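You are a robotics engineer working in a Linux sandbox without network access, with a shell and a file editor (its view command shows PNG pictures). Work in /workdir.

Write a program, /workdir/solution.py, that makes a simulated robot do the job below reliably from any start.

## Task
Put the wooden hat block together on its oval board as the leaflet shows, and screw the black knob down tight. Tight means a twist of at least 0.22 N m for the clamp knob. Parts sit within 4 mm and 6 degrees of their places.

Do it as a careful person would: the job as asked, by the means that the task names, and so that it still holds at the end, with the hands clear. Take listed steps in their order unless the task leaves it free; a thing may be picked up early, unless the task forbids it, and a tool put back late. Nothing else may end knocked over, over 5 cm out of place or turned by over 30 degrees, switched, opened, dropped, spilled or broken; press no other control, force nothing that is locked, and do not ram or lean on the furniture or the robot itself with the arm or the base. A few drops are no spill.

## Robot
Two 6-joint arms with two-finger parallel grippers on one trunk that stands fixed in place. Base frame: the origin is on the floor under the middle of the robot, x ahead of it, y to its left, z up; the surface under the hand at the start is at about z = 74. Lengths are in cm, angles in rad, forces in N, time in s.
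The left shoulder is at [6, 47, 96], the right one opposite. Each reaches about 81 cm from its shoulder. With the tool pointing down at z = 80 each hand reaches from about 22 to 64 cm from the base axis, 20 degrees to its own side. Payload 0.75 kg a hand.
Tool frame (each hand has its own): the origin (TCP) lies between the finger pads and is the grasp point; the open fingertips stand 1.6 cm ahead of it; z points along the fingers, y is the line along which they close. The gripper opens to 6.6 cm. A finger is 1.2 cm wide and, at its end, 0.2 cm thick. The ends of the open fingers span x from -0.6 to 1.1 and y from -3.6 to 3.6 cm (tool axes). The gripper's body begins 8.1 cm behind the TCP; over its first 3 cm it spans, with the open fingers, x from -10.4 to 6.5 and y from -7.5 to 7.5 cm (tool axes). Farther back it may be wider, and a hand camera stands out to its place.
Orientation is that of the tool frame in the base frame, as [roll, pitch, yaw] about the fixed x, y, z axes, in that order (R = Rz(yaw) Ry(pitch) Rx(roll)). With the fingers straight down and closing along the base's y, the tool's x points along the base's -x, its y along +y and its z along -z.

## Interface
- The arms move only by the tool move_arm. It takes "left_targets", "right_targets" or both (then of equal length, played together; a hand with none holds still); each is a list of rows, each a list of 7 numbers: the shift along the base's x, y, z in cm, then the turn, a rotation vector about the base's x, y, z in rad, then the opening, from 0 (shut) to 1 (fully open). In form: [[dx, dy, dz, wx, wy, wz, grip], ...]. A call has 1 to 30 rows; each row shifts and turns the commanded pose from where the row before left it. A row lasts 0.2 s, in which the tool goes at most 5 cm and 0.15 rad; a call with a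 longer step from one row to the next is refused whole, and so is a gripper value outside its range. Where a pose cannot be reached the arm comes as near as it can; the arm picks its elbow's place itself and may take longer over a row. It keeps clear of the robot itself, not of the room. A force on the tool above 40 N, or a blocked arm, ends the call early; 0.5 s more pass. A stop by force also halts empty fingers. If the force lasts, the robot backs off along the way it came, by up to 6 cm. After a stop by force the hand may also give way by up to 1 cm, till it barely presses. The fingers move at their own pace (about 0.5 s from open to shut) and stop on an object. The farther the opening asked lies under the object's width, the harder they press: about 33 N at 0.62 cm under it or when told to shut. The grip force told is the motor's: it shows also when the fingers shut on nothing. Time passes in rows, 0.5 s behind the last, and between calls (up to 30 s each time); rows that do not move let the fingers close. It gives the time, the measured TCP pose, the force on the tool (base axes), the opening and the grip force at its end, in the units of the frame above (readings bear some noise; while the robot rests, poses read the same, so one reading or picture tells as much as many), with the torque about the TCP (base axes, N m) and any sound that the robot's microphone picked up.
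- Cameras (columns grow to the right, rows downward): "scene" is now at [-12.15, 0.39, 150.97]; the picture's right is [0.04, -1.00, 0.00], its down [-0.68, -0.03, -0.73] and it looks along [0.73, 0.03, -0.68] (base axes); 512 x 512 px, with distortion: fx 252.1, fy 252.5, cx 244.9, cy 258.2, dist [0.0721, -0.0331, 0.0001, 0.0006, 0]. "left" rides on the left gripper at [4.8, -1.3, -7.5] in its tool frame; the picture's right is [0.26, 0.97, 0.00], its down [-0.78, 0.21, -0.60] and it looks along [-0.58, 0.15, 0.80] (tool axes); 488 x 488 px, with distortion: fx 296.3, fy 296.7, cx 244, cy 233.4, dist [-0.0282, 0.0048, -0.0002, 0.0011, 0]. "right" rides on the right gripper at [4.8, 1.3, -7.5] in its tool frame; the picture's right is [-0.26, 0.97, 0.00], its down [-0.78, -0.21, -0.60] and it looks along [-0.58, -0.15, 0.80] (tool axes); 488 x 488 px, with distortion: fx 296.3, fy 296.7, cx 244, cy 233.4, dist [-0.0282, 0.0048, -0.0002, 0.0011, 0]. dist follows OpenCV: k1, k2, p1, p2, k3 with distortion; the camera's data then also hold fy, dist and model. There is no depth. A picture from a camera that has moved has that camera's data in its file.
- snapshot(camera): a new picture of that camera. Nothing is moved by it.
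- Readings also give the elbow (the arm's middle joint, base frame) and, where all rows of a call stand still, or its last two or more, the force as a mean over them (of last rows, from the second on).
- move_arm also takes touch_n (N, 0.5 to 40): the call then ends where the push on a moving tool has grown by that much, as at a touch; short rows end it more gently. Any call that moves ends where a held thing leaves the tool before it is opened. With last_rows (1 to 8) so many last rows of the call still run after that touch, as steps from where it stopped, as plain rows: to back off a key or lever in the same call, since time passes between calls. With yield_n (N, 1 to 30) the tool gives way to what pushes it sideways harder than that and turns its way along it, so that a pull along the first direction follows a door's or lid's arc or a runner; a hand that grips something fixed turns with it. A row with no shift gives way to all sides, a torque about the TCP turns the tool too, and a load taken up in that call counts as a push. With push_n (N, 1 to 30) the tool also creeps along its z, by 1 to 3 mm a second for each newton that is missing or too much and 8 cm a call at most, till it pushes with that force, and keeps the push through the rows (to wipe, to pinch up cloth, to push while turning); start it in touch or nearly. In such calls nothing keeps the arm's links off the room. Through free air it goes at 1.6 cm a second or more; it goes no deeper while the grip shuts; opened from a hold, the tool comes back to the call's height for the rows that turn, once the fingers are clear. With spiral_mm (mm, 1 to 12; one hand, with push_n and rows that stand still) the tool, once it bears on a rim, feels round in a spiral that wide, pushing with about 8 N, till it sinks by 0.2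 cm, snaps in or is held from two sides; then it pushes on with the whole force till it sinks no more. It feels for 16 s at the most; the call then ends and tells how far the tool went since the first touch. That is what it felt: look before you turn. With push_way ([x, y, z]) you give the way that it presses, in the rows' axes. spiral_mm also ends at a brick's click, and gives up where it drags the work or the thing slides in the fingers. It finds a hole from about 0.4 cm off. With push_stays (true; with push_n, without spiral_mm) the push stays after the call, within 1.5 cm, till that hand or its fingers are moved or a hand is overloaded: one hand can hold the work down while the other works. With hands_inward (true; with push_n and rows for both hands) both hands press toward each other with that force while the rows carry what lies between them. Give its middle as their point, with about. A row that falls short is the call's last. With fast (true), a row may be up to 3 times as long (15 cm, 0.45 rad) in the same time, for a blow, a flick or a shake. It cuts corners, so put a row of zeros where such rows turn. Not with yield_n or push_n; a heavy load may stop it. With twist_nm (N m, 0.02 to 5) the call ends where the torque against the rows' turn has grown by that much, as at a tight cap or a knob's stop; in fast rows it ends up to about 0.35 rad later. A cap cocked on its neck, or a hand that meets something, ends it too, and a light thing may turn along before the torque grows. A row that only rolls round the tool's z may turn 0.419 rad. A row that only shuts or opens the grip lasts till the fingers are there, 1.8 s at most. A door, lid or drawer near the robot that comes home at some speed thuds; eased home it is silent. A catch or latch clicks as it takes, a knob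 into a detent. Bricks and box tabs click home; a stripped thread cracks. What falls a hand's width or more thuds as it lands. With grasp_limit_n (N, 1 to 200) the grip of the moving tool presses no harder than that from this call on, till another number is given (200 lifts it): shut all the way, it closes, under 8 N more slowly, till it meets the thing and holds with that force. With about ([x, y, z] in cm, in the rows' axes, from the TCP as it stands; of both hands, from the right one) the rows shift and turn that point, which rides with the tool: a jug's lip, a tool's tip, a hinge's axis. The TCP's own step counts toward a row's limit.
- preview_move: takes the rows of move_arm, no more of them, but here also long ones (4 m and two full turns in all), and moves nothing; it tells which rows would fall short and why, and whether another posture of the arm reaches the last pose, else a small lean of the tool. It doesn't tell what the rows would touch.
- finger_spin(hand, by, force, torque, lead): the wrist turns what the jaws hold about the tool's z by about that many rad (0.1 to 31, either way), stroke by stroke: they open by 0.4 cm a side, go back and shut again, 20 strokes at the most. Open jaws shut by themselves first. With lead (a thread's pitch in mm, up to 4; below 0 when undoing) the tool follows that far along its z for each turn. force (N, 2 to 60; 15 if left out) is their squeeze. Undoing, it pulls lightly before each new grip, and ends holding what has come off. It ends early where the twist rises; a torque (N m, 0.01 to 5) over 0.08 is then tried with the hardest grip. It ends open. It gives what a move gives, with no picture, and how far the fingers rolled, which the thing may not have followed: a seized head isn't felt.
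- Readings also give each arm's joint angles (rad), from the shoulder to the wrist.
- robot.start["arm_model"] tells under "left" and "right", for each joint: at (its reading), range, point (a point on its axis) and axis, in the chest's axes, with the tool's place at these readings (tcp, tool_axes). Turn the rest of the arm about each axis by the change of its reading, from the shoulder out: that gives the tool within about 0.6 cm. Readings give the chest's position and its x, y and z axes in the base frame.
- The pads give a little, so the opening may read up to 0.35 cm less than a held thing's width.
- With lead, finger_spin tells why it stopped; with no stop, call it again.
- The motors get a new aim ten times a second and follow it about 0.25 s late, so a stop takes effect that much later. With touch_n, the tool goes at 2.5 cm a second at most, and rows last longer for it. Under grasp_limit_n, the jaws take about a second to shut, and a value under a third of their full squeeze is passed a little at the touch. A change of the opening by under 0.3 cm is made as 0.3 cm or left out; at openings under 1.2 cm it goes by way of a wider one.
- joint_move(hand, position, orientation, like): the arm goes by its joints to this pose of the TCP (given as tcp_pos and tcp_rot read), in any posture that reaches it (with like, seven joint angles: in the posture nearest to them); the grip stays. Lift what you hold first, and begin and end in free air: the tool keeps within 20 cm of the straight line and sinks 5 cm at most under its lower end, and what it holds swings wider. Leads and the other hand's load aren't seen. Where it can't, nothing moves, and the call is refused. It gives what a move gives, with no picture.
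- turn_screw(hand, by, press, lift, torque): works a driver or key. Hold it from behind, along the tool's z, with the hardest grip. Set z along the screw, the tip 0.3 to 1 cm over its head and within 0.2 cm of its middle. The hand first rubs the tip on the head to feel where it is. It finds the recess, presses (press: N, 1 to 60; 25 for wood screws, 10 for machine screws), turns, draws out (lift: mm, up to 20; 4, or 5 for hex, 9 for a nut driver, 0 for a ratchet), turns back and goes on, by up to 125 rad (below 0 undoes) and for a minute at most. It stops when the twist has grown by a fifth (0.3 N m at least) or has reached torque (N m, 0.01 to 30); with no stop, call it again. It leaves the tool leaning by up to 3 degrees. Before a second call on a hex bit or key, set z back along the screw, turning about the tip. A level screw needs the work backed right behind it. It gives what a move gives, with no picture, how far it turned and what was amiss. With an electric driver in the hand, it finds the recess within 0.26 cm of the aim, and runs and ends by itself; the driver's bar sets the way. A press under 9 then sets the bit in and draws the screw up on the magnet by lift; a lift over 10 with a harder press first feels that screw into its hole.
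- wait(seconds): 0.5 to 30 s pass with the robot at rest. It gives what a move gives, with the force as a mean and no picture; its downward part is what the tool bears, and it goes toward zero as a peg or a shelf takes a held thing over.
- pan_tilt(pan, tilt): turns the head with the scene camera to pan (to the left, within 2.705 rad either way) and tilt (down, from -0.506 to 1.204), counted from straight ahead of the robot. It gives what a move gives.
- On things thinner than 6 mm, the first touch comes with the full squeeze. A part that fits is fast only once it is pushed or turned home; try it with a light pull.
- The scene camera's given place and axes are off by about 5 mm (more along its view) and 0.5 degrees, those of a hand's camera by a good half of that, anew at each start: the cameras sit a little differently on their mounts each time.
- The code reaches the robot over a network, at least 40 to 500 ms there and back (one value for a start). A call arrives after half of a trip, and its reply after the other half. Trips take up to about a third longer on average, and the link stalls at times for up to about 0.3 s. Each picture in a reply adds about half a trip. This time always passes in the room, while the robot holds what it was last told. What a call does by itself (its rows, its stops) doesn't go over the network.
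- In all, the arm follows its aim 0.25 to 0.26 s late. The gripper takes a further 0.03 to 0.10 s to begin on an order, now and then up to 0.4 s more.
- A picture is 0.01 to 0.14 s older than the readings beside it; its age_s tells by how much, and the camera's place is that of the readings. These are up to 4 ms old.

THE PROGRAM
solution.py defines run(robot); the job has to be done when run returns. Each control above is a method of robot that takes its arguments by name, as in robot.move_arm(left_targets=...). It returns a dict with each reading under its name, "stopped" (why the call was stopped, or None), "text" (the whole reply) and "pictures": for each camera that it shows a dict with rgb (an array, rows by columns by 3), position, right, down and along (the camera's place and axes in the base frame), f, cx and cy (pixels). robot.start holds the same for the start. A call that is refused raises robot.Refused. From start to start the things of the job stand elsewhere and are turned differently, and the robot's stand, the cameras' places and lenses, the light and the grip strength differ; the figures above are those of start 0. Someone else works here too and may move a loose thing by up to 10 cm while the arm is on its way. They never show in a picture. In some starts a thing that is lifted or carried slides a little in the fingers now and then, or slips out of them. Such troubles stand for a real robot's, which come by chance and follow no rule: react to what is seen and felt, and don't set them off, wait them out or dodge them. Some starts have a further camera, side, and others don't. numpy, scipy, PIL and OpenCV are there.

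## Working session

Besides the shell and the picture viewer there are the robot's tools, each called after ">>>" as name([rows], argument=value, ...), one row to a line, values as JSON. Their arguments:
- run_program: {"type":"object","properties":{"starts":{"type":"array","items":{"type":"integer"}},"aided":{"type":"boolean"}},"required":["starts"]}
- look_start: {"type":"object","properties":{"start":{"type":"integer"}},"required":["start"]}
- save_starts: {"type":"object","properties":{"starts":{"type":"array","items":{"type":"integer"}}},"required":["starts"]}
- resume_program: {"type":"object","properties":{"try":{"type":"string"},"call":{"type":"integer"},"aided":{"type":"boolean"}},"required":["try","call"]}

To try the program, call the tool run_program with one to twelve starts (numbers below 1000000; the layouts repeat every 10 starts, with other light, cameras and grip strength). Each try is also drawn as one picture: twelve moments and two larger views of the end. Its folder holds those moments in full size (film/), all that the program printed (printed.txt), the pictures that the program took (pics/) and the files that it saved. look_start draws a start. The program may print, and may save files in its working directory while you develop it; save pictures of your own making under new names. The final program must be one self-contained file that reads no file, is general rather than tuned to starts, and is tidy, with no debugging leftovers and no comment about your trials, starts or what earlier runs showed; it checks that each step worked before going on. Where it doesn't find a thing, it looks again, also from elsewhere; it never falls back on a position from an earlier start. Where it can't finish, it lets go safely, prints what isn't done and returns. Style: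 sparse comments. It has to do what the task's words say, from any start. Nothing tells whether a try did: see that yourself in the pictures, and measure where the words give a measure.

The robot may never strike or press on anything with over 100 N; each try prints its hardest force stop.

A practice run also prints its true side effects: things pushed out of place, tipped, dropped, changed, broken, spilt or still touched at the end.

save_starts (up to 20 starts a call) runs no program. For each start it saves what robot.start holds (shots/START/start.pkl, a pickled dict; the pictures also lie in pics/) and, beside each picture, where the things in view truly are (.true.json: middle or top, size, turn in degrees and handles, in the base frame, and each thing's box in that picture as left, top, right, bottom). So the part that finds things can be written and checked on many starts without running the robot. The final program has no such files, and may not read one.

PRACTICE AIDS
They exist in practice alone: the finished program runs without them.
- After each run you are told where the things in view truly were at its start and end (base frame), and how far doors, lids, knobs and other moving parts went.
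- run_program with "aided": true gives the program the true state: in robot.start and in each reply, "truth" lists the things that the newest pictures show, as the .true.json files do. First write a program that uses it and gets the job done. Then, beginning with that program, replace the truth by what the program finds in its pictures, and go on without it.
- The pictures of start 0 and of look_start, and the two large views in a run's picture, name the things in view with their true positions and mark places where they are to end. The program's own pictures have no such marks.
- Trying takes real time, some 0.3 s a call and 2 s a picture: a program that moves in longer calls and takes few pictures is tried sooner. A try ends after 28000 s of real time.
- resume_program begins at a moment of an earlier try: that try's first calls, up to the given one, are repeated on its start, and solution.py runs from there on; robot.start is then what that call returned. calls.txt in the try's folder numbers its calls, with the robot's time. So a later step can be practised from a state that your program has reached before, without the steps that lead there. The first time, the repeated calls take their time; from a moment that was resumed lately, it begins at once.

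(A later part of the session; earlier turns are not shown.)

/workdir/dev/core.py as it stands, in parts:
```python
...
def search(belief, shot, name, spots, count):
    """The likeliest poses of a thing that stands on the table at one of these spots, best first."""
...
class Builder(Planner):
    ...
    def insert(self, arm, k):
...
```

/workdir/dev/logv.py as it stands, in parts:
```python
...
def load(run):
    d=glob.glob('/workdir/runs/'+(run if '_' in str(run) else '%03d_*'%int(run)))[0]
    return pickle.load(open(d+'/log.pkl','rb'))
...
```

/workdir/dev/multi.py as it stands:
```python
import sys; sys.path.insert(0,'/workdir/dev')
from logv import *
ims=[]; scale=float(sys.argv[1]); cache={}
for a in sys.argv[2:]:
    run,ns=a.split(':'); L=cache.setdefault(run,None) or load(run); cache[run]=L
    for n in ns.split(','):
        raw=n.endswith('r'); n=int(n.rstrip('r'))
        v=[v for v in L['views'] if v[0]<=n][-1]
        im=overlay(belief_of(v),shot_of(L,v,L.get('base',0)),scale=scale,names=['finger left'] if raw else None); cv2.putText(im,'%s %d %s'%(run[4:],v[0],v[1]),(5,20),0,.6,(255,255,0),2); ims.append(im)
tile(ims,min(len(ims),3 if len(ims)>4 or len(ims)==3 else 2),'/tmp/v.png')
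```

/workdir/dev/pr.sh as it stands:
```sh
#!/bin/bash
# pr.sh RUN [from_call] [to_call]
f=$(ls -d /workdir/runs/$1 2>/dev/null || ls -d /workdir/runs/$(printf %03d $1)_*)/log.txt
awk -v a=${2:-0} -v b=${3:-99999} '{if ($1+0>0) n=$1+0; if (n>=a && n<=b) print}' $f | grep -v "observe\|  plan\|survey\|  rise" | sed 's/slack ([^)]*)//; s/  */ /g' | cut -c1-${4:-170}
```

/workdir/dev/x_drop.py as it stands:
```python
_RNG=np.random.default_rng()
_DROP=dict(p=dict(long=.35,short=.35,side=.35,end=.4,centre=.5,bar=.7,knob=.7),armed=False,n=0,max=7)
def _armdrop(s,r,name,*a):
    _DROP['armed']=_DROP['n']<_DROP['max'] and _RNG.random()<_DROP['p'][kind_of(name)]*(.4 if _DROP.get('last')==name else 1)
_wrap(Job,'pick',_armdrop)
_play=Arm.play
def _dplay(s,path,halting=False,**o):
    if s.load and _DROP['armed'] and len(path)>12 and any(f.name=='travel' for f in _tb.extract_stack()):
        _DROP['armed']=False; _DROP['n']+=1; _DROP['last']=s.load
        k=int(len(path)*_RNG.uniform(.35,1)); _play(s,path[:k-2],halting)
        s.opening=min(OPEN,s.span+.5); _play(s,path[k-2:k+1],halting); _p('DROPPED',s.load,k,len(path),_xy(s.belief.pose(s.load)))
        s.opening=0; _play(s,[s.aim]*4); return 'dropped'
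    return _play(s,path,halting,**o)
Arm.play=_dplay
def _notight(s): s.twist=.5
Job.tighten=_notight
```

>>> run_program(starts=[0,3,8,9,11,15,16,17], aided=true)

```text
start 0: the program ran to its end; ended at 1045 s after 491 calls; force stops 0; side effects: none; picture: runs/030_start0/film.png
truly, at the start (base frame, cm): block board middle [46.6, 10.0, 80.8], turned 170.0 degrees; long brim piece middle [31.6, 38.8, 75.1], turned -90.0 degrees; long brim piece middle [31.0, -21.0, 75.1], turned -87.0 degrees; short brim piece middle [43.1, 38.8, 75.1], turned -174.0 degrees; short brim piece middle [41.2, -19.4, 75.1], turned -177.0 degrees; crown side piece middle [62.1, 47.4, 78.6], turned -94.0 degrees; crown side piece middle [51.6, -20.9, 78.6], turned -75.0 degrees; crown end piece middle [53.5, 31.6, 78.2], turned -132.0 degrees; crown end piece middle [62.4, -12.1, 78.2], turned -25.0 degrees; centre block middle [41.4, -41.5, 78.2], turned 80.0 degrees; dark crease bar middle [49.3, 59.5, 75.0], turned -165.0 degrees; clamp knob middle [44.9, 51.2, 75.0], turned 27.0 degrees
truly, at the end (base frame, cm): block board middle [46.7, 10.0, 80.8], turned 170.0 degrees; long brim piece middle [48.2, 18.6, 76.9], turned 170.0 degrees; long brim piece middle [45.2, 1.3, 76.9], turned -10.0 degrees; short brim piece middle [36.1, 11.8, 76.9], turned 170.0 degrees; short brim piece middle [57.2, 8.1, 76.9], turned -9.0 degrees; crown side piece middle [47.5, 15.2, 80.4], turned 170.0 degrees; crown side piece middle [45.8, 4.8, 80.4], turned -10.0 degrees; crown end piece middle [40.1, 11.2, 80.0], turned 169.0 degrees; dark crease bar middle [46.8, 10.0, 85.2], turned 170.0 degrees; clamp knob middle [51.5, 25.2, 76.6], turned 60.0 degrees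; leaflet middle [79.2, 10.1, 87.3], turned -89.0 degrees
Traceback (most recent call last):
  File "solution.py", line 2180, in run
    try: _main(_Rec(robot))
  File "solution.py", line 2052, in run
    Job(robot).work()
  File "solution.py", line 2032, in work
    if self.advance():
  File "solution.py", line 2006, in advance
    self.step(kind)
  File "solution.py", line 1876, in step
    self.insert(arm, k)
  File "solution.py", line 1802, in insert
    arm.travel(lookout)
  File "solution.py", line 1020, in travel
    if not self.play(path + [self.solve(goal)], halting=pace < 1):
  File "solution.py", line 2197, in _dplay
    s.opening=min(OPEN,s.span+.5); _play(s,path[k-2:k+1],halting); _p('DROPPED',s.load,k,len(path),_xy(s.belief.pose(s.load)))
AttributeError: 'Arm' object has no attribute 'belief'

491 END t 1045 real 1235 cpu 74

start 3: the program ran to its end; ended at 95 s after 39 calls; force stops 0; side effects: none; picture: runs/030_start3/film.png
truly, at the start (base frame, cm): block board middle [48.7, 4.5, 80.8], turned -91.0 degrees; long brim piece middle [35.3, 40.2, 75.1], turned -88.0 degrees; long brim piece middle [34.3, -28.3, 75.1], turned 99.0 degrees; short brim piece middle [44.9, 32.4, 75.1], turned -179.0 degrees; short brim piece middle [45.6, -21.0, 75.1], turned 176.0 degrees; crown side piece middle [62.9, 34.7, 78.6], turned -79.0 degrees; crown side piece middle [65.3, -30.6, 78.6], turned -150.0 degrees; crown end piece middle [69.5, 20.8, 78.2], turned -83.0 degrees; crown end piece middle [53.7, -17.8, 78.2], turned -90.0 degrees; centre block middle [54.1, -42.8, 78.2], turned 164.0 degrees; dark crease bar middle [53.5, 32.8, 75.0], turned -92.0 degrees; clamp knob middle [43.9, 48.1, 75.0], turned 77.0 degrees
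truly, at the end (base frame, cm): block board middle [48.7, 4.5, 80.8], turned -91.0 degrees; long brim piece middle [41.4, 24.9, 76.5], turned -34.0 degrees; long brim piece middle [34.3, -28.3, 75.1], turned 99.0 degrees; short brim piece middle [44.9, 32.4, 75.1], turned -179.0 degrees; short brim piece middle [45.6, -21.0, 75.1], turned 176.0 degrees; crown side piece middle [62.9, 34.7, 78.6], turned -79.0 degrees; crown side piece middle [65.3, -30.6, 78.6], turned -150.0 degrees; crown end piece middle [69.5, 20.8, 78.2], turned -83.0 degrees; crown end piece middle [53.7, -17.8, 78.2], turned -90.0 degrees; centre block middle [54.1, -42.8, 78.2], turned 164.0 degrees; dark crease bar middle [53.5, 32.8, 75.0], turned -92.0 degrees; clamp knob middle [43.9, 48.1, 75.0], turned 77.0 degrees; leaflet middle [84.8, 8.5, 87.3], turned -88.0 degrees
Traceback (most recent call last):
  File "solution.py", line 2180, in run
    try: _main(_Rec(robot))
  File "solution.py", line 2052, in run
    Job(robot).work()
  File "solution.py", line 2032, in work
    if self.advance():
  File "solution.py", line 2006, in advance
    self.step(kind)
  File "solution.py", line 1876, in step
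    self.insert(arm, k)
  File "solution.py", line 1802, in insert
    arm.travel(lookout)
  File "solution.py", line 1020, in travel
    if not self.play(path + [self.solve(goal)], halting=pace < 1):
  File "solution.py", line 2197, in _dplay
    s.opening=min(OPEN,s.span+.5); _play(s,path[k-2:k+1],halting); _p('DROPPED',s.load,k,len(path),_xy(s.belief.pose(s.load)))
AttributeError: 'Arm' object has no attribute 'belief'

39 END t 95 real 121 cpu 21

start 8: the program ran to its end; ended at 255 s after 113 calls; force stops 0; side effects: none; picture: runs/030_start8/film.png
truly, at the start (base frame, cm): block board middle [42.3, 15.1, 80.8], turned -91.0 degrees; long brim piece middle [30.6, 44.7, 75.1], turned -86.0 degrees; long brim piece middle [31.3, -15.1, 75.1], turned -100.0 degrees; short brim piece middle [40.9, 41.7, 75.1], turned -177.0 degrees; short brim piece middle [51.4, -8.0, 75.1], turned 99.0 degrees; crown side piece middle [61.6, 48.1, 78.6], turned 96.0 degrees; crown side piece middle [55.4, -23.1, 78.6], turned -98.0 degrees; crown end piece middle [61.9, 25.4, 78.2], turned -63.0 degrees; crown end piece middle [75.8, -22.8, 78.2], turned -170.0 degrees; centre block middle [44.7, -27.7, 78.2], turned 56.0 degrees; dark crease bar middle [52.6, 48.4, 75.0], turned -92.0 degrees; clamp knob middle [39.5, 63.9, 75.0], turned -178.0 degrees
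truly, at the end (base frame, cm): block board middle [42.3, 15.1, 80.8], turned -91.0 degrees; long brim piece middle [51.0, 15.0, 76.9], turned 89.0 degrees; long brim piece middle [33.7, 15.2, 76.9], turned -91.0 degrees; short brim piece middle [40.9, 41.7, 75.1], turned -177.0 degrees; short brim piece middle [38.2, 20.1, 78.7], turned 68.0 degrees; crown side piece middle [61.6, 48.1, 78.6], turned 96.0 degrees; crown side piece middle [55.4, -23.1, 78.6], turned -98.0 degrees; crown end piece middle [75.8, -22.8, 78.2], turned -170.0 degrees; centre block middle [44.7, -27.7, 78.2], turned 56.0 degrees; dark crease bar middle [52.6, 48.4, 75.0], turned -92.0 degrees; clamp knob middle [39.5, 63.9, 75.0], turned -178.0 degrees; leaflet middle [79.5, 10.8, 87.3], turned -88.0 degrees
Traceback (most recent call last):
  File "solution.py", line 2180, in run
    try: _main(_Rec(robot))
  File "solution.py", line 2052, in run
    Job(robot).work()
  File "solution.py", line 2032, in work
    if self.advance():
  File "solution.py", line 2006, in advance
    self.step(kind)
  File "solution.py", line 1876, in step
    self.insert(arm, k)
  File "solution.py", line 1802, in insert
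    arm.travel(lookout)
  File "solution.py", line 1020, in travel
    if not self.play(path + [self.solve(goal)], halting=pace < 1):
  File "solution.py", line 2197, in _dplay
    s.opening=min(OPEN,s.span+.5); _play(s,path[k-2:k+1],halting); _p('DROPPED',s.load,k,len(path),_xy(s.belief.pose(s.load)))
AttributeError: 'Arm' object has no attribute 'belief'

113 END t 255 real 322 cpu 31

start 9: the program ran to its end; ended at 110 s after 40 calls; force stops 0; side effects: none; picture: runs/030_start9/film.png
truly, at the start (base frame, cm): block board middle [50.5, 15.0, 80.8], turned -90.0 degrees; long brim piece middle [44.9, 60.0, 75.1], turned 167.0 degrees; long brim piece middle [35.6, -21.0, 75.1], turned -97.0 degrees; short brim piece middle [43.8, 40.6, 75.1], turned 178.0 degrees; short brim piece middle [49.5, -28.7, 75.1], turned 167.0 degrees; crown side piece middle [63.6, 49.2, 78.6], turned -105.0 degrees; crown side piece middle [68.2, -27.1, 78.6], turned -160.0 degrees; crown end piece middle [69.7, 32.1, 78.2], turned 10.0 degrees; crown end piece middle [65.4, -5.4, 78.2], turned -59.0 degrees; centre block middle [49.4, -9.3, 78.2], turned 81.0 degrees; dark crease bar middle [53.6, 42.8, 75.0], turned -88.0 degrees; clamp knob middle [32.5, 33.4, 75.0], turned 170.0 degrees
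truly, at the end (base frame, cm): block board middle [50.5, 15.0, 80.8], turned -90.0 degrees; long brim piece middle [44.9, 60.0, 75.1], turned 167.0 degrees; long brim piece middle [35.8, -18.0, 75.1], turned -177.0 degrees; short brim piece middle [43.8, 40.6, 75.1], turned 178.0 degrees; short brim piece middle [49.5, -28.7, 75.1], turned 167.0 degrees; crown side piece middle [63.6, 49.2, 78.6], turned -105.0 degrees; crown side piece middle [68.2, -27.1, 78.6], turned -160.0 degrees; crown end piece middle [69.7, 32.1, 78.2], turned 10.0 degrees; crown end piece middle [65.4, -5.4, 78.2], turned -59.0 degrees; centre block middle [49.4, -9.3, 78.2], turned 81.0 degrees; dark crease bar middle [53.6, 42.8, 75.0], turned -88.0 degrees; clamp knob middle [32.5, 33.4, 75.0], turned 170.0 degrees
Traceback (most recent call last):
  File "solution.py", line 2180, in run
    try: _main(_Rec(robot))
  File "solution.py", line 2052, in run
    Job(robot).work()
  File "solution.py", line 2032, in work
    if self.advance():
  File "solution.py", line 2006, in advance
    self.step(kind)
  File "solution.py", line 1878, in step
    self.set_down(arm, plan.stop)
  File "solution.py", line 1731, in set_down
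    arm.travel(self.tool_for(arm, pose, 2.0))
  File "solution.py", line 1020, in travel
    if not self.play(path + [self.solve(goal)], halting=pace < 1):
  File "solution.py", line 2197, in _dplay
    s.opening=min(OPEN,s.span+.5); _play(s,path[k-2:k+1],halting); _p('DROPPED',s.load,k,len(path),_xy(s.belief.pose(s.load)))
AttributeError: 'Arm' object has no attribute 'belief'

40 END t 109 real 130 cpu 21

start 11: the program ran to its end; ended at 169 s after 74 calls; force stops 0; side effects: none; picture: runs/030_start11/film.png
truly, at the start (base frame, cm): block board middle [45.5, 0.0, 80.8], turned -90.0 degrees; long brim piece middle [31.7, 31.0, 75.1], turned -87.0 degrees; long brim piece middle [31.2, -34.4, 75.1], turned -94.0 degrees; short brim piece middle [42.6, 27.8, 75.1], turned -170.0 degrees; short brim piece middle [43.4, -26.9, 75.1], turned -155.0 degrees; crown side piece middle [60.8, 36.3, 78.6], turned -85.0 degrees; crown side piece middle [73.2, -27.6, 78.6], turned 7.0 degrees; crown end piece middle [64.4, 10.4, 78.2], turned -104.0 degrees; crown end piece middle [57.5, -21.4, 78.2], turned -68.0 degrees; centre block middle [58.0, -32.7, 78.2], turned 151.0 degrees; dark crease bar middle [56.6, 21.3, 75.0], turned 2.0 degrees; clamp knob middle [50.8, 35.7, 75.0], turned -86.0 degrees
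truly, at the end (base frame, cm): block board middle [45.5, 0.0, 80.8], turned -90.0 degrees; long brim piece middle [33.9, 15.7, 76.1], turned -95.0 degrees; long brim piece middle [54.2, -0.1, 76.9], turned 90.0 degrees; short brim piece middle [42.6, 27.8, 75.1], turned -170.0 degrees; short brim piece middle [43.4, -26.9, 75.1], turned -155.0 degrees; crown side piece middle [60.8, 36.3, 78.6], turned -85.0 degrees; crown side piece middle [73.2, -27.6, 78.6], turned 7.0 degrees; crown end piece middle [64.4, 10.4, 78.2], turned -104.0 degrees; crown end piece middle [57.5, -21.4, 78.2], turned -68.0 degrees; centre block middle [58.0, -32.7, 78.2], turned 151.0 degrees; dark crease bar middle [56.6, 21.3, 75.0], turned 2.0 degrees; clamp knob middle [50.8, 35.7, 75.0], turned -86.0 degrees
Traceback (most recent call last):
  File "solution.py", line 2180, in run
    try: _main(_Rec(robot))
  File "solution.py", line 2052, in run
    Job(robot).work()
  File "solution.py", line 2032, in work
    if self.advance():
  File "solution.py", line 2006, in advance
    self.step(kind)
  File "solution.py", line 1876, in step
    self.insert(arm, k)
  File "solution.py", line 1802, in insert
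    arm.travel(lookout)
  File "solution.py", line 1020, in travel
    if not self.play(path + [self.solve(goal)], halting=pace < 1):
  File "solution.py", line 2197, in _dplay
    s.opening=min(OPEN,s.span+.5); _play(s,path[k-2:k+1],halting); _p('DROPPED',s.load,k,len(path),_xy(s.belief.pose(s.load)))
AttributeError: 'Arm' object has no attribute 'belief'

74 END t 169 real 204 cpu 23

start 15: the program ran to its end; ended at 246 s after 107 calls; force stops 0; side effects: none; picture: runs/030_start15/film.png
truly, at the start (base frame, cm): block board middle [49.6, 6.3, 80.8], turned -88.0 degrees; long brim piece middle [33.6, 38.5, 75.1], turned 93.0 degrees; long brim piece middle [34.6, -29.3, 75.1], turned 89.0 degrees; short brim piece middle [43.5, 34.0, 75.1], turned 2.0 degrees; short brim piece middle [45.1, -24.7, 75.1], turned -179.0 degrees; crown side piece middle [64.7, 53.0, 78.6], turned 73.0 degrees; crown side piece middle [59.7, -19.2, 78.6], turned 37.0 degrees; crown end piece middle [66.0, 33.8, 78.2], turned -110.0 degrees; crown end piece middle [69.2, 6.1, 78.2], turned 29.0 degrees; centre block middle [60.8, -36.3, 78.2], turned 25.0 degrees; dark crease bar middle [55.9, 34.3, 75.0], turned -68.0 degrees; clamp knob middle [47.8, 51.1, 75.0], turned 83.0 degrees
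truly, at the end (base frame, cm): block board middle [49.6, 6.3, 80.8], turned -88.0 degrees; long brim piece middle [58.4, 6.6, 76.9], turned 92.0 degrees; long brim piece middle [40.9, 6.0, 76.9], turned -88.0 degrees; short brim piece middle [43.5, 34.0, 75.1], turned 2.0 degrees; short brim piece middle [42.5, -8.0, 76.4], turned -119.0 degrees; crown side piece middle [64.7, 53.0, 78.6], turned 73.0 degrees; crown side piece middle [59.7, -19.2, 78.6], turned 37.0 degrees; crown end piece middle [66.0, 33.8, 78.2], turned -110.0 degrees; crown end piece middle [69.2, 6.1, 78.2], turned 29.0 degrees; centre block middle [60.8, -36.3, 78.2], turned 25.0 degrees; dark crease bar middle [55.9, 34.3, 75.0], turned -68.0 degrees; clamp knob middle [47.8, 51.1, 75.0], turned 83.0 degrees; leaflet middle [84.1, 10.0, 87.3], turned -90.0 degrees
Traceback (most recent call last):
  File "solution.py", line 2180, in run
    try: _main(_Rec(robot))
  File "solution.py", line 2052, in run
    Job(robot).work()
  File "solution.py", line 2032, in work
    if self.advance():
  File "solution.py", line 2006, in advance
    self.step(kind)
  File "solution.py", line 1876, in step
    self.insert(arm, k)
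  File "solution.py", line 1802, in insert
    arm.travel(lookout)
  File "solution.py", line 1020, in travel
    if not self.play(path + [self.solve(goal)], halting=pace < 1):
  File "solution.py", line 2197, in _dplay
    s.opening=min(OPEN,s.span+.5); _play(s,path[k-2:k+1],halting); _p('DROPPED',s.load,k,len(path),_xy(s.belief.pose(s.load)))
AttributeError: 'Arm' object has no attribute 'belief'

107 END t 246 real 300 cpu 27

start 16: the program ran to its end; ended at 556 s after 217 calls; force stops 0; side effects: none; picture: runs/030_start16/film.png
truly, at the start (base frame, cm): block board middle [44.5, 7.6, 80.8], turned -91.0 degrees; long brim piece middle [29.4, 41.7, 75.1], turned -87.0 degrees; long brim piece middle [31.0, -24.6, 75.1], turned -98.0 degrees; short brim piece middle [39.3, 32.7, 75.1], turned -177.0 degrees; short brim piece middle [50.1, -18.7, 75.1], turned 47.0 degrees; crown side piece middle [59.4, 46.2, 78.6], turned -98.0 degrees; crown side piece middle [67.8, -24.9, 78.6], turned -104.0 degrees; crown end piece middle [41.8, 51.7, 78.2], turned 93.0 degrees; crown end piece middle [63.7, 10.7, 78.2], turned -123.0 degrees; centre block middle [46.8, -37.2, 78.2], turned 55.0 degrees; dark crease bar middle [49.3, 40.4, 75.0], turned -104.0 degrees; clamp knob middle [51.7, 27.4, 75.0], turned -144.0 degrees
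truly, at the end (base frame, cm): block board middle [39.5, 11.6, 80.8], turned -102.0 degrees; long brim piece middle [29.4, 41.7, 75.1], turned -87.0 degrees; long brim piece middle [42.6, -20.4, 76.7], turned -176.0 degrees; short brim piece middle [39.5, 34.4, 75.1], turned -171.0 degrees; short brim piece middle [50.1, -18.7, 75.1], turned 47.0 degrees; crown side piece middle [59.4, 46.2, 78.6], turned -98.0 degrees; crown side piece middle [67.8, -24.9, 78.6], turned -104.0 degrees; crown end piece middle [41.8, 51.7, 78.2], turned 93.0 degrees; crown end piece middle [63.7, 10.7, 78.2], turned -123.0 degrees; centre block middle [46.8, -37.2, 78.2], turned 55.0 degrees; dark crease bar middle [49.3, 40.4, 75.0], turned -104.0 degrees; clamp knob middle [51.7, 27.4, 75.0], turned -144.0 degrees; leaflet middle [80.2, 11.2, 87.3], turned -92.0 degrees
Taking it up afresh: the left hand's camera does not see the board.
Taking it up afresh: the left hand's camera does not see the board.
Taking it up afresh: the left hand's camera does not see the board.
Taking it up afresh: the left hand's camera does not see the board.
Taking it up afresh: the left hand's camera does not see the board.
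Taking it up afresh: the left hand's camera does not see the board.
Taking it up afresh: the left hand's camera does not see the board.
Traceback (most recent call last):
  File "solution.py", line 2180, in run
    try: _main(_Rec(robot))
  File "solution.py", line 2052, in run
    Job(robot).work()
  File "solution.py", line 2032, in work
    if self.advance():
  File "solution.py", line 2006, in advance
    self.step(kind)
  File "solution.py", line 1876, in step
    self.insert(arm, k)
  File "solution.py", line 1802, in insert
    arm.travel(lookout)
  File "solution.py", line 1020, in travel
    if not self.play(path + [self.solve(goal)], halting=pace < 1):
  File "solution.py", line 2197, in _dplay
    s.opening=min(OPEN,s.span+.5); _play(s,path[k-2:k+1],halting); _p('DROPPED',s.load,k,len(path),_xy(s.belief.pose(s.load)))
AttributeError: 'Arm' object has no attribute 'belief'

217 END t 556 real 553 cpu 82

start 17: the program ran to its end; ended at 289 s after 122 calls; force stops 0; side effects: none; picture: runs/030_start17/film.png
truly, at the start (base frame, cm): block board middle [48.0, -3.2, 80.8], turned 177.0 degrees; long brim piece middle [29.9, 35.5, 75.1], turned -89.0 degrees; long brim piece middle [31.6, -31.3, 75.1], turned -90.0 degrees; short brim piece middle [39.5, 25.2, 75.1], turned -179.0 degrees; short brim piece middle [56.4, -48.9, 75.1], turned -163.0 degrees; crown side piece middle [59.0, 32.4, 78.6], turned -92.0 degrees; crown side piece middle [68.3, -31.0, 78.6], turned 177.0 degrees; crown end piece middle [53.8, 16.7, 78.2], turned -124.0 degrees; crown end piece middle [42.9, -23.3, 78.2], turned 93.0 degrees; centre block middle [44.4, -40.9, 78.2], turned -130.0 degrees; dark crease bar middle [48.6, 28.5, 75.0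], turned -89.0 degrees; clamp knob middle [48.7, 47.4, 75.0], turned 45.0 degrees; leaflet middle [76.2, 4.0, 87.3], turned -91.0 degrees
truly, at the end (base frame, cm): block board middle [48.0, -3.2, 80.8], turned 177.0 degrees; long brim piece middle [31.9, 11.3, 76.1], turned -118.0 degrees; long brim piece middle [31.6, -31.3, 75.1], turned -90.0 degrees; short brim piece middle [39.5, 25.2, 75.1], turned -179.0 degrees; short brim piece middle [56.4, -48.9, 75.1], turned -163.0 degrees; crown side piece middle [59.0, 32.4, 78.6], turned -92.0 degrees; crown side piece middle [68.3, -31.0, 78.6], turned 177.0 degrees; crown end piece middle [53.8, 16.7, 78.2], turned -124.0 degrees; crown end piece middle [42.9, -23.3, 78.2], turned 93.0 degrees; centre block middle [44.4, -40.9, 78.2], turned -130.0 degrees; leaflet middle [76.2, 4.0, 87.3], turned -91.0 degrees
Taking it up afresh: the long brim piece does not go in.
Traceback (most recent call last):
  File "solution.py", line 2180, in run
    try: _main(_Rec(robot))
  File "solution.py", line 2052, in run
    Job(robot).work()
  File "solution.py", line 2032, in work
    if self.advance():
  File "solution.py", line 2006, in advance
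    self.step(kind)
  File "solution.py", line 1876, in step
    self.insert(arm, k)
  File "solution.py", line 1802, in insert
    arm.travel(lookout)
  File "solution.py", line 1020, in travel
    if not self.play(path + [self.solve(goal)], halting=pace < 1):
  File "solution.py", line 2197, in _dplay
    s.opening=min(OPEN,s.span+.5); _play(s,path[k-2:k+1],halting); _p('DROPPED',s.load,k,len(path),_xy(s.belief.pose(s.load)))
AttributeError: 'Arm' object has no attribute 'belief'

122 END t 288 real 355 cpu 27
```

```bash
cd /workdir; sed -i 's/_xy(s.belief.pose(s.load))/_xy(s.job.belief.pose(s.load))/' dev/x_drop.py; grep -E "FOUND|TROUBLE|calibrated|observe scene" runs/030_start16/log.txt | cut -c1-140 | head -24; dev/pr.sh 030_start17 36 75 130 | grep -v "settle\|CHECK" | head -32; grep calibrated runs/030_start17/log.txt | cut -c1-220
```

```text
   8   14.1   observe scene fingerright:0.84/70 thumbright:0.83/72 
   8   14.1 FOUND BOARD (45.1 7.8 74.2 89)
  29   70.3 TROUBLE ("the left hand's camera does not see the board",) ['_run_code', '<module>', 'run', 'run', 'work', 'advance', 'calibrate
  32   76.3   observe scene board:0.22/212 AMISS {'board'}
  32   76.3 FOUND BOARD (37.2 4.5 74.2 87)
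  53  142.7 TROUBLE ("the left hand's camera does not see the board",) ['_run_code', '<module>', 'run', 'run', 'work', 'advance', 'calibrate
  56  147.8   observe scene board:0.18/212 AMISS {'board'}
  56  147.8 FOUND BOARD (40.1 12.7 74.2 78)
  72  201.5 TROUBLE ("the left hand's camera does not see the board",) ['_run_code', '<module>', 'run', 'run', 'work', 'advance', 'calibrate
  74  207.9   observe scene board:0.21/203 AMISS {'board'}
  74  207.9 FOUND BOARD (40.6 12.8 74.2 78)
  97  267.8 TROUBLE ("the left hand's camera does not see the board",) ['_run_code', '<module>', 'run', 'run', 'work', 'advance', 'calibrate
 100  274.7   observe scene board:0.93/210 
 123  327.3 TROUBLE ("the left hand's camera does not see the board",) ['_run_code', '<module>', 'run', 'run', 'work', 'advance', 'calibrate
 126  333.2   observe scene board:0.93/211 
 149  386.0 TROUBLE ("the left hand's camera does not see the board",) ['_run_code', '<module>', 'run', 'run', 'work', 'advance', 'calibrate
 152  391.9   observe scene board:0.93/211 
 175  444.4 TROUBLE ("the left hand's camera does not see the board",) ['_run_code', '<module>', 'run', 'run', 'work', 'advance', 'calibrate
 178  450.1   observe scene board:0.95/212 
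 195  503.3 calibrated left [-0.025 -0.016 -0.002  0.046 -0.039 -0.038 -0.158  0.767 -0.554] sd [0.007 0.003 0.003 0.002 0.002 0.004 0.39  0
 204  526.4 calibrated right [ 0.015 -0.     0.016 -0.035  0.004 -0.024  1.128  0.008  0.19 ] sd [0.007 0.005 0.005 0.002 0.002 0.004 0.402 
 206  531.7   observe scene board:0.93/211 
 36 105.8 grip 0.00 -> 4.64 32.8
 37 107.7 glide (-0.16 0.12 0.14 | 0.2 0.3 0.0) F [0.1, 0.3, -5.8]
 38 107.7 held long 2 w 4.64 in hand (0.07 0.00 0.05 | -0.7 -0.0 0.1) 0 miss 
 40 113.9 held long 2 w 4.60 in hand (-0.33 -0.03 0.27 | 0.4 -0.0 0.6) 1 miss (0.43 2.49 5.53 | -1.0 -1.0 -0.4)
 45 127.7 held long 2 w 4.60 in hand (-0.06 -0.04 0.01 | 1.1 0.3 -0.1) 1 miss (-0.01 0.14 2.80 | -0.8 0.5 0.1)
 47 131.7 held long 2 w 4.60 in hand (-0.02 -0.01 -0.00 | 0.4 0.0 -0.0) 1 miss (0.15 -0.01 2.62 | 0.0 -0.2 -0.0)
 51 142.7 held long 2 w 4.60 in hand (-0.01 -0.00 -0.00 | 0.1 0.0 -0.1) 1 miss (0.19 -0.06 2.53 | 0.1 -0.3 -0.1)
 52 145.9 glide (0.32 -0.06 1.11 | -0.2 -0.7 0.3) F [-0.3, -1.0, 13.5]
 53 145.9 held long 2 w 4.60 in hand (0.00 -0.03 -0.01 | 0.7 -0.4 0.3) 1 miss (-0.26 0.04 1.55 | -0.4 0.2 -0.3)
 54 148.1 glide (-0.12 0.29 -0.54 | 1.2 0.6 0.3) F [2.1, -1.9, -5.4]
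 55 148.1 held long 2 w 4.60 in hand (-0.01 0.00 -0.00 | 0.1 0.0 -0.1) 1 miss (-0.01 -0.28 2.57 | -1.3 -0.5 0.1)
 59 159.3 held long 2 w 4.60 in hand (-0.01 -0.00 -0.00 | 0.1 0.1 -0.0) 1 miss (0.09 -0.00 2.73 | 0.1 -0.1 0.1)
 60 162.5 glide (0.31 -0.20 1.11 | -0.4 -0.7 0.2) F [-0.8, -0.1, 14.7]
 61 162.5 held long 2 w 4.60 in hand (-0.03 0.02 -0.02 | -0.6 -0.6 -0.2) 1 miss (-0.21 0.22 1.58 | 1.2 0.1 0.1)
 62 164.8 glide (-0.13 0.22 -0.53 | 0.8 0.8 0.1) F [2.4, -3.3, -5.5]
 63 164.8 held long 2 w 4.60 in hand (0.02 -0.00 0.00 | 0.1 0.1 0.1) 1 miss (0.02 -0.00 2.60 | 0.5 -0.8 0.0)
 67 175.9 held long 2 w 4.60 in hand (0.00 -0.00 0.00 | 0.1 0.0 0.0) 1 miss (0.31 -0.02 2.71 | 0.1 -0.2 -0.2)
 69 180.0 held long 2 w 4.60 in hand (-0.00 0.00 -0.00 | -0.1 -0.0 -0.0) 1 miss (0.23 0.00 2.78 | 0.3 -0.1 -0.0)
 70 183.2 glide (0.24 -0.13 1.09 | -0.5 -0.6 0.2) F [-4.7, 5.3, 11.9]
 71 183.2 held long 2 w 4.60 in hand (-0.01 0.00 -0.02 | -0.2 -0.5 -0.0) 1 miss (-0.02 0.15 1.56 | 0.9 0.1 0.1)
 72 185.4 glide (-0.18 0.21 -0.52 | 0.6 0.5 0.4) F [1.0, -2.0, -5.8]
 73 185.4 held long 2 w 4.60 in hand (-0.00 -0.00 -0.00 | 0.1 0.0 -0.0) 1 miss (0.29 -0.03 2.61 | 0.5 -0.6 0.5)
 75 189.4 held long 2 w 4.60 in hand (-0.00 0.00 0.00 | -0.0 0.0 -0.0) 1 miss (-0.06 0.09 2.87 | 0.4 0.2 0.3)
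  16   49.0 calibrated left [ 0.004  0.003 -0.005 -0.048 -0.009  0.014  0.055  0.648  0.104] sd [0.014 0.005 0.004 0.002 0.002 0.004 0.708 0.579 0.159] mount (-0.17 0.19 0.19 | -0.4 -0.0 0.2)
  25   74.3 calibrated right [-0.009 -0.004  0.009  0.031 -0.026  0.028 -0.307 -0.249  0.265] sd [0.009 0.004 0.003 0.002 0.002 0.004 0.452 0.424 0.135] mount (0.16 0.02 0.42 | 0.2 -0.2 0.0)
```

```bash
cd /workdir; grep -E "PICK" runs/030_start17/log.txt; dev/pr.sh 030_start17 40 70 130 | grep "settle"; python - <<'EOF'
import sys; sys.path.insert(0,'/workdir/dev')
from logv import *
L=load('030_start17')
for n in range(41,53):
    c,k,r=L['log'][n]
    if c=='move_arm': print(n,len(k['left_targets']),np.round(r['left_joint angles'],3),np.round(r['left_tcp_pos'],2),np.sum(k['left_targets'],0)[:3].round(2),r['left_force'])
L=load('030_start16')
for n,(c,k,r) in enumerate(L['log']):
    if isinstance(r,dict) and r.get('truth') and n<110:
        b=[(t['centre'][:2],t['yaw']) for t in r['truth'] if t['name']=='block board']
        if b and b!=globals().get('last'): print(n,c,k.get('camera'),b); last=b
EOF
python dev/multi.py 0.9 030_start16:11,13,15,35,59,77
```

```text
  33   97.9 PICK long 2 1  0.94 left at [ 0.  -1.5  1. ] lean 10 (29.7 35.5 74.0 -89) 
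 116  277.3 PICK long 2 1  5.63 left at [ 4.6 -0.7  1. ] lean 20 (29.1 20.1 74.0 -94) 
 44 127.7 settle 3 (0.11 -0.11 0.13 | -0.0 -0.4 -0.1) lag [ 1. -25. -11. -3. 5. 6.]
 46 131.7 settle 1 (-0.01 0.07 -0.13 | -0.1 0.1 -0.1) lag [ 1. -25. -11. -3. 5. 6.]
 50 142.7 settle 3 (-0.05 0.06 -0.16 | 0.1 0.1 -0.3) lag [ -0. -22. -13. 1. 11. -1.]
 58 159.3 settle 3 (0.00 -0.00 0.04 | 0.1 0.1 0.0) lag [ 0. -19. -19. 0. 11. 1.]
 66 175.9 settle 3 (-0.06 0.02 0.00 | 0.0 0.1 -0.2) lag [ -0. -22. -12. 0. 6. -0.]
 68 180.0 settle 1 (0.02 0.02 0.07 | -0.1 -0.0 -0.0) lag [ -0. -22. -12. 0. 6. -0.]
41 7 [ 0.815  0.913  0.     0.956 -0.18   1.183 -2.323] [48.11  7.14 81.16] [ 0.39  2.76 -1.59] [10.3, -11.8, -4.3]
42 13 [ 0.817  0.915  0.     0.967 -0.185  1.164 -2.323] [48.11  7.02 80.86] [-0.11  0.28 -2.26] [-0.5, 0.2, 0.3]
43 14 [ 0.819  0.915  0.     0.97  -0.185  1.159 -2.311] [48.09  6.99 80.81] [ 0.1  -0.22  0.39] [-5.7, 6.3, -0.8]
44 14 [ 0.82   0.909  0.     0.958 -0.19   1.159 -2.316] [48.36  6.63 81.48] [ 0.12 -0.19  0.43] [0.3, 0.0, 0.9]
46 13 [ 0.81   0.897  0.     0.988 -0.164  1.133 -2.335] [48.27  6.84 81.22] [-0.06  0.12 -0.1 ] [-2.0, 1.1, -1.2]
48 13 [ 0.81   0.892  0.     0.988 -0.159  1.131 -2.342] [48.31  6.72 81.51] [ 0.02  0.02 -0.  ] [1.2, -0.1, 0.8]
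49 13 [ 0.812  0.89   0.     0.993 -0.164  1.122 -2.332] [48.35  6.7  81.48] [-0.01  0.06 -0.13] [0.7, -1.4, 0.5]
50 13 [ 0.81   0.895  0.     0.991 -0.162  1.129 -2.342] [48.25  6.86 81.19] [-0.05  0.08 -0.1 ] [-2.7, 2.5, 0.2]
52 9 [ 0.81   0.915  0.     0.993 -0.173  1.096 -2.328] [48.63  6.73 80.16] [ 0.06 -0.08 -2.18] [-0.3, -1.0, 13.5]
0 start None [([44.5, 7.6], -91.0)]
9 move_arm None [([38.7, 4.6], -93.0)]
10 snapshot left [([37.5, 4.0], -93.0)]
42 move_arm None [([39.5, 11.5], -102.0)]
44 move_arm None [([39.5, 11.6], -102.0)]
```

View /tmp/v.png

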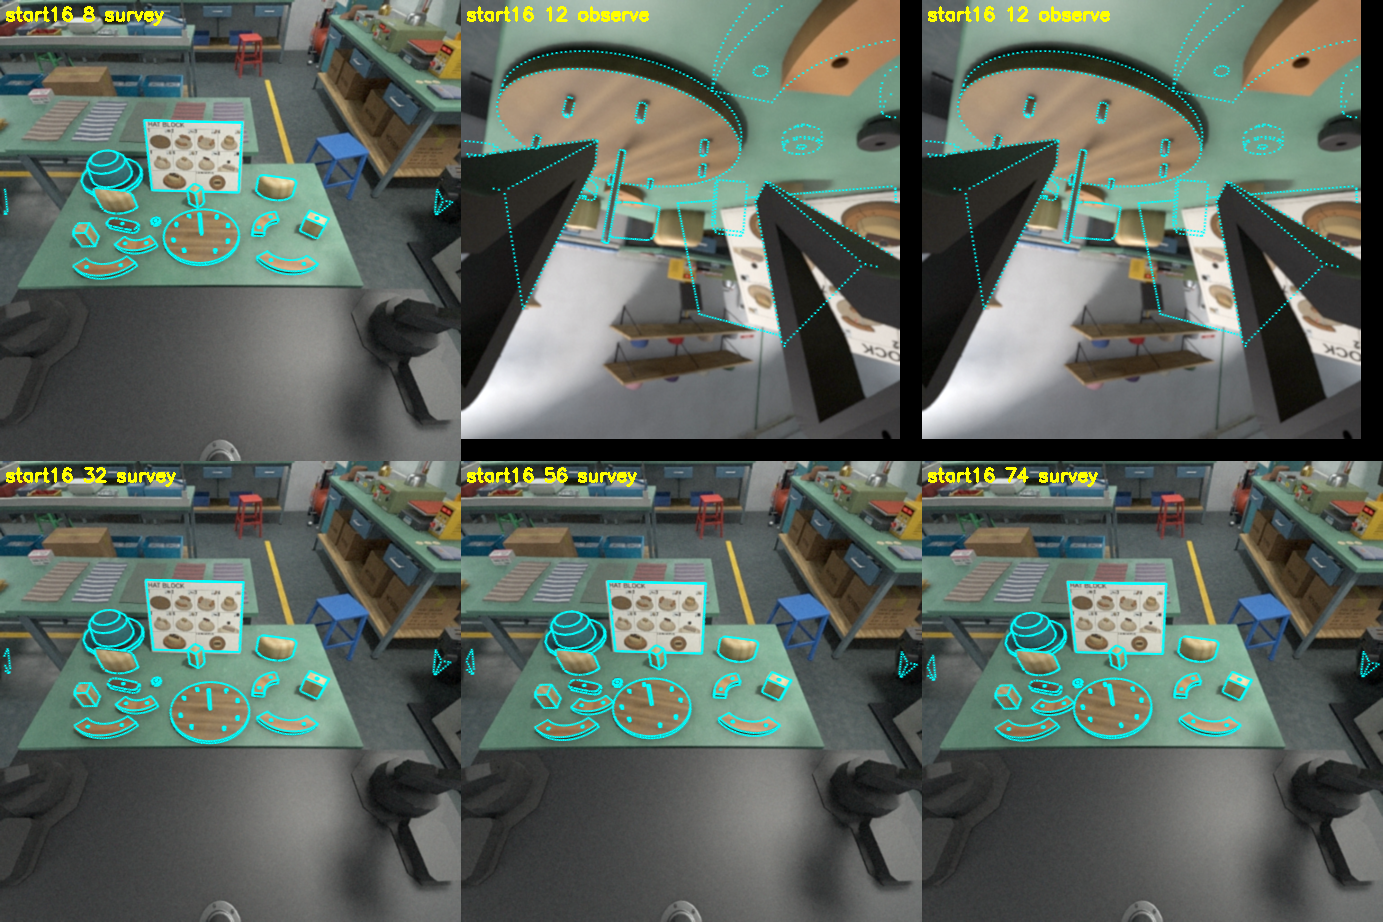

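```bash
cd /workdir; sed -n '/^  [0-9][0-9] /p' runs/030_start16/log.txt | cut -c1-120 | sed -n '1,12p'; python dev/multi.py 1.3 030_start17:51,53
```

```text
  12   30.7   observe left  board:0.94/199 
  13   36.0 NOTE move_arm  ["left hand out of reach, approached as far as the arm can: row 10 (row 10: the arm would mee
  29   70.3 TROUBLE ("the left hand's camera does not see the board",) ['_run_code', '<module>', 'run', 'run', 'work', '
  29   70.3 CHECKPOINT () real 80
  32   76.3   observe scene board:0.22/212 AMISS {'board'}
  32   76.3 FOUND BOARD (37.2 4.5 74.2 87)
  32   76.3 survey leaflet(82.1 12.0 74.0 -92) hat(82.1 54.0 74.0 0) board(37.2 4.5 74.2 87) end1(42.0 52.4 74.0 91) sho
  42  113.7 NOTE move_arm stopped in row 30 (left hand): the arm was blocked (hand on something outside); the commanded 
  50  132.5   observe left  board:0.61/203 
  53  142.7 TROUBLE ("the left hand's camera does not see the board",) ['_run_code', '<module>', 'run', 'run', 'work', '
  53  142.7 CHECKPOINT () real 154
  56  147.8   observe scene board:0.18/212 AMISS {'board'}
```

View /tmp/v.png

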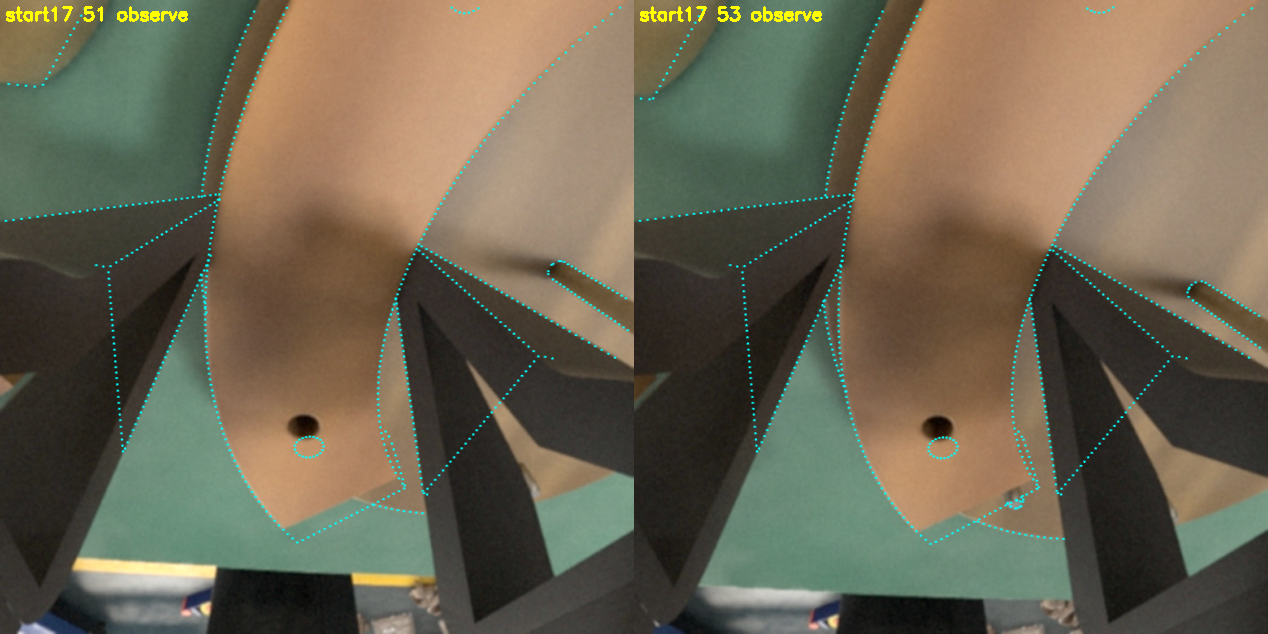

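```bash
cd /workdir; grep -E "^  (4[0-9]|5[0-9]|6[0-9]) .*(observe|held)" runs/030_start17/log.txt | sed -E 's/in hand \([^)]*\)//; s/  +/ /g' | cut -c1-150 | head -16
```

```text
 40 113.9 observe left long2:0.71/194 board:1.00/53 
 40 113.9 held long 2 w 4.60 slack (0.04 -0.01 0.01 | 0.1 -0.1 0.0) 1 miss (0.43 2.49 5.53 | -1.0 -1.0 -0.4)
 45 127.7 observe left long2:0.72/200 board:1.00/45 
 45 127.7 held long 2 w 4.60 slack (0.04 -0.02 -0.02 | 0.1 0.0 0.0) 1 miss (-0.01 0.14 2.80 | -0.8 0.5 0.1)
 47 131.7 observe left long2:0.73/199 board:1.00/45 
 47 131.7 held long 2 w 4.60 slack (0.05 -0.03 -0.03 | 0.1 0.0 0.1) 1 miss (0.15 -0.01 2.62 | 0.0 -0.2 -0.0)
 51 142.7 observe left long2:0.73/200 board:1.00/43 
 51 142.7 held long 2 w 4.60 slack (0.04 -0.03 -0.03 | 0.1 0.1 0.1) 1 miss (0.19 -0.06 2.53 | 0.1 -0.3 -0.1)
 53 145.9 observe left long2:0.73/201 board:1.00/52 
 53 145.9 held long 2 w 4.60 slack (0.03 -0.02 -0.03 | 0.0 0.1 0.0) 1 miss (-0.26 0.04 1.55 | -0.4 0.2 -0.3)
 55 148.1 observe left long2:0.72/201 board:1.00/44 
 55 148.1 held long 2 w 4.60 slack (0.02 -0.02 -0.02 | 0.0 0.1 -0.0) 1 miss (-0.01 -0.28 2.57 | -1.3 -0.5 0.1)
 59 159.3 observe left long2:0.71/201 board:1.00/46 
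 59 159.3 held long 2 w 4.60 slack (0.05 -0.04 -0.04 | 0.0 0.1 0.0) 1 miss (0.09 -0.00 2.73 | 0.1 -0.1 0.1)
 61 162.5 observe left long2:0.73/202 board:1.00/54 
 61 162.5 held long 2 w 4.60 slack (0.03 -0.02 -0.03 | 0.0 0.1 0.0) 1 miss (-0.21 0.22 1.58 | 1.2 0.1 0.1)
```

```bash
cd /workdir; cat > dev/heldstat.py <<'EOF'
import sys,re,glob,collections,numpy as np
D=collections.defaultdict(list); low=collections.defaultdict(list)
for f in sorted(sum((glob.glob('/workdir/runs/%s*/log.txt'%a) for a in sys.argv[1:]),[])):
    L=open(f).read().split('\n')
    for a,b in zip(L,L[1:]):
        m=re.search(r'held (\w+) (\d)',b)
        if m and 'observe' in a:
            s=re.search(m[1]+m[2]+r':([\d.]+)/(\d+)',a)
            if s:
                D[m[1]].append(float(s[1]))
                if float(s[1])<.8: low[f.split('/')[-2]+' '+m[1]].append('%s:%s'%(a.split()[0],s[1]))
for k,v in D.items(): print(k,len(v),np.percentile(v,[2,10,25,50,90]).round(2))
for k,v in low.items(): print(k,len(v),v[:4])
EOF
python dev/heldstat.py 029 030
```

```text
long 171 [0.71 0.73 0.89 0.96 0.99]
short 158 [0.89 0.94 0.97 0.99 1.  ]
side 90 [0.97 0.98 0.99 0.99 1.  ]
end 102 [0.87 0.89 0.91 0.94 0.98]
centre 102 [0.82 0.9  0.92 0.96 0.99]
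bar 34 [0.7  0.8  0.88 0.9  0.96]
knob 27 [0.87 0.88 0.89 0.9  0.92]
029_start2 bar 1 ['499:0.76']
029_start4 long 1 ['58:0.76']
029_start4 short 1 ['146:0.64']
029_start5 bar 3 ['442:0.79', '444:0.77', '450:0.57']
029_start6 centre 1 ['532:0.75']
029_start7 long 1 ['88:0.76']
030_start17 long 25 ['40:0.71', '45:0.72', '47:0.73', '51:0.73']
```

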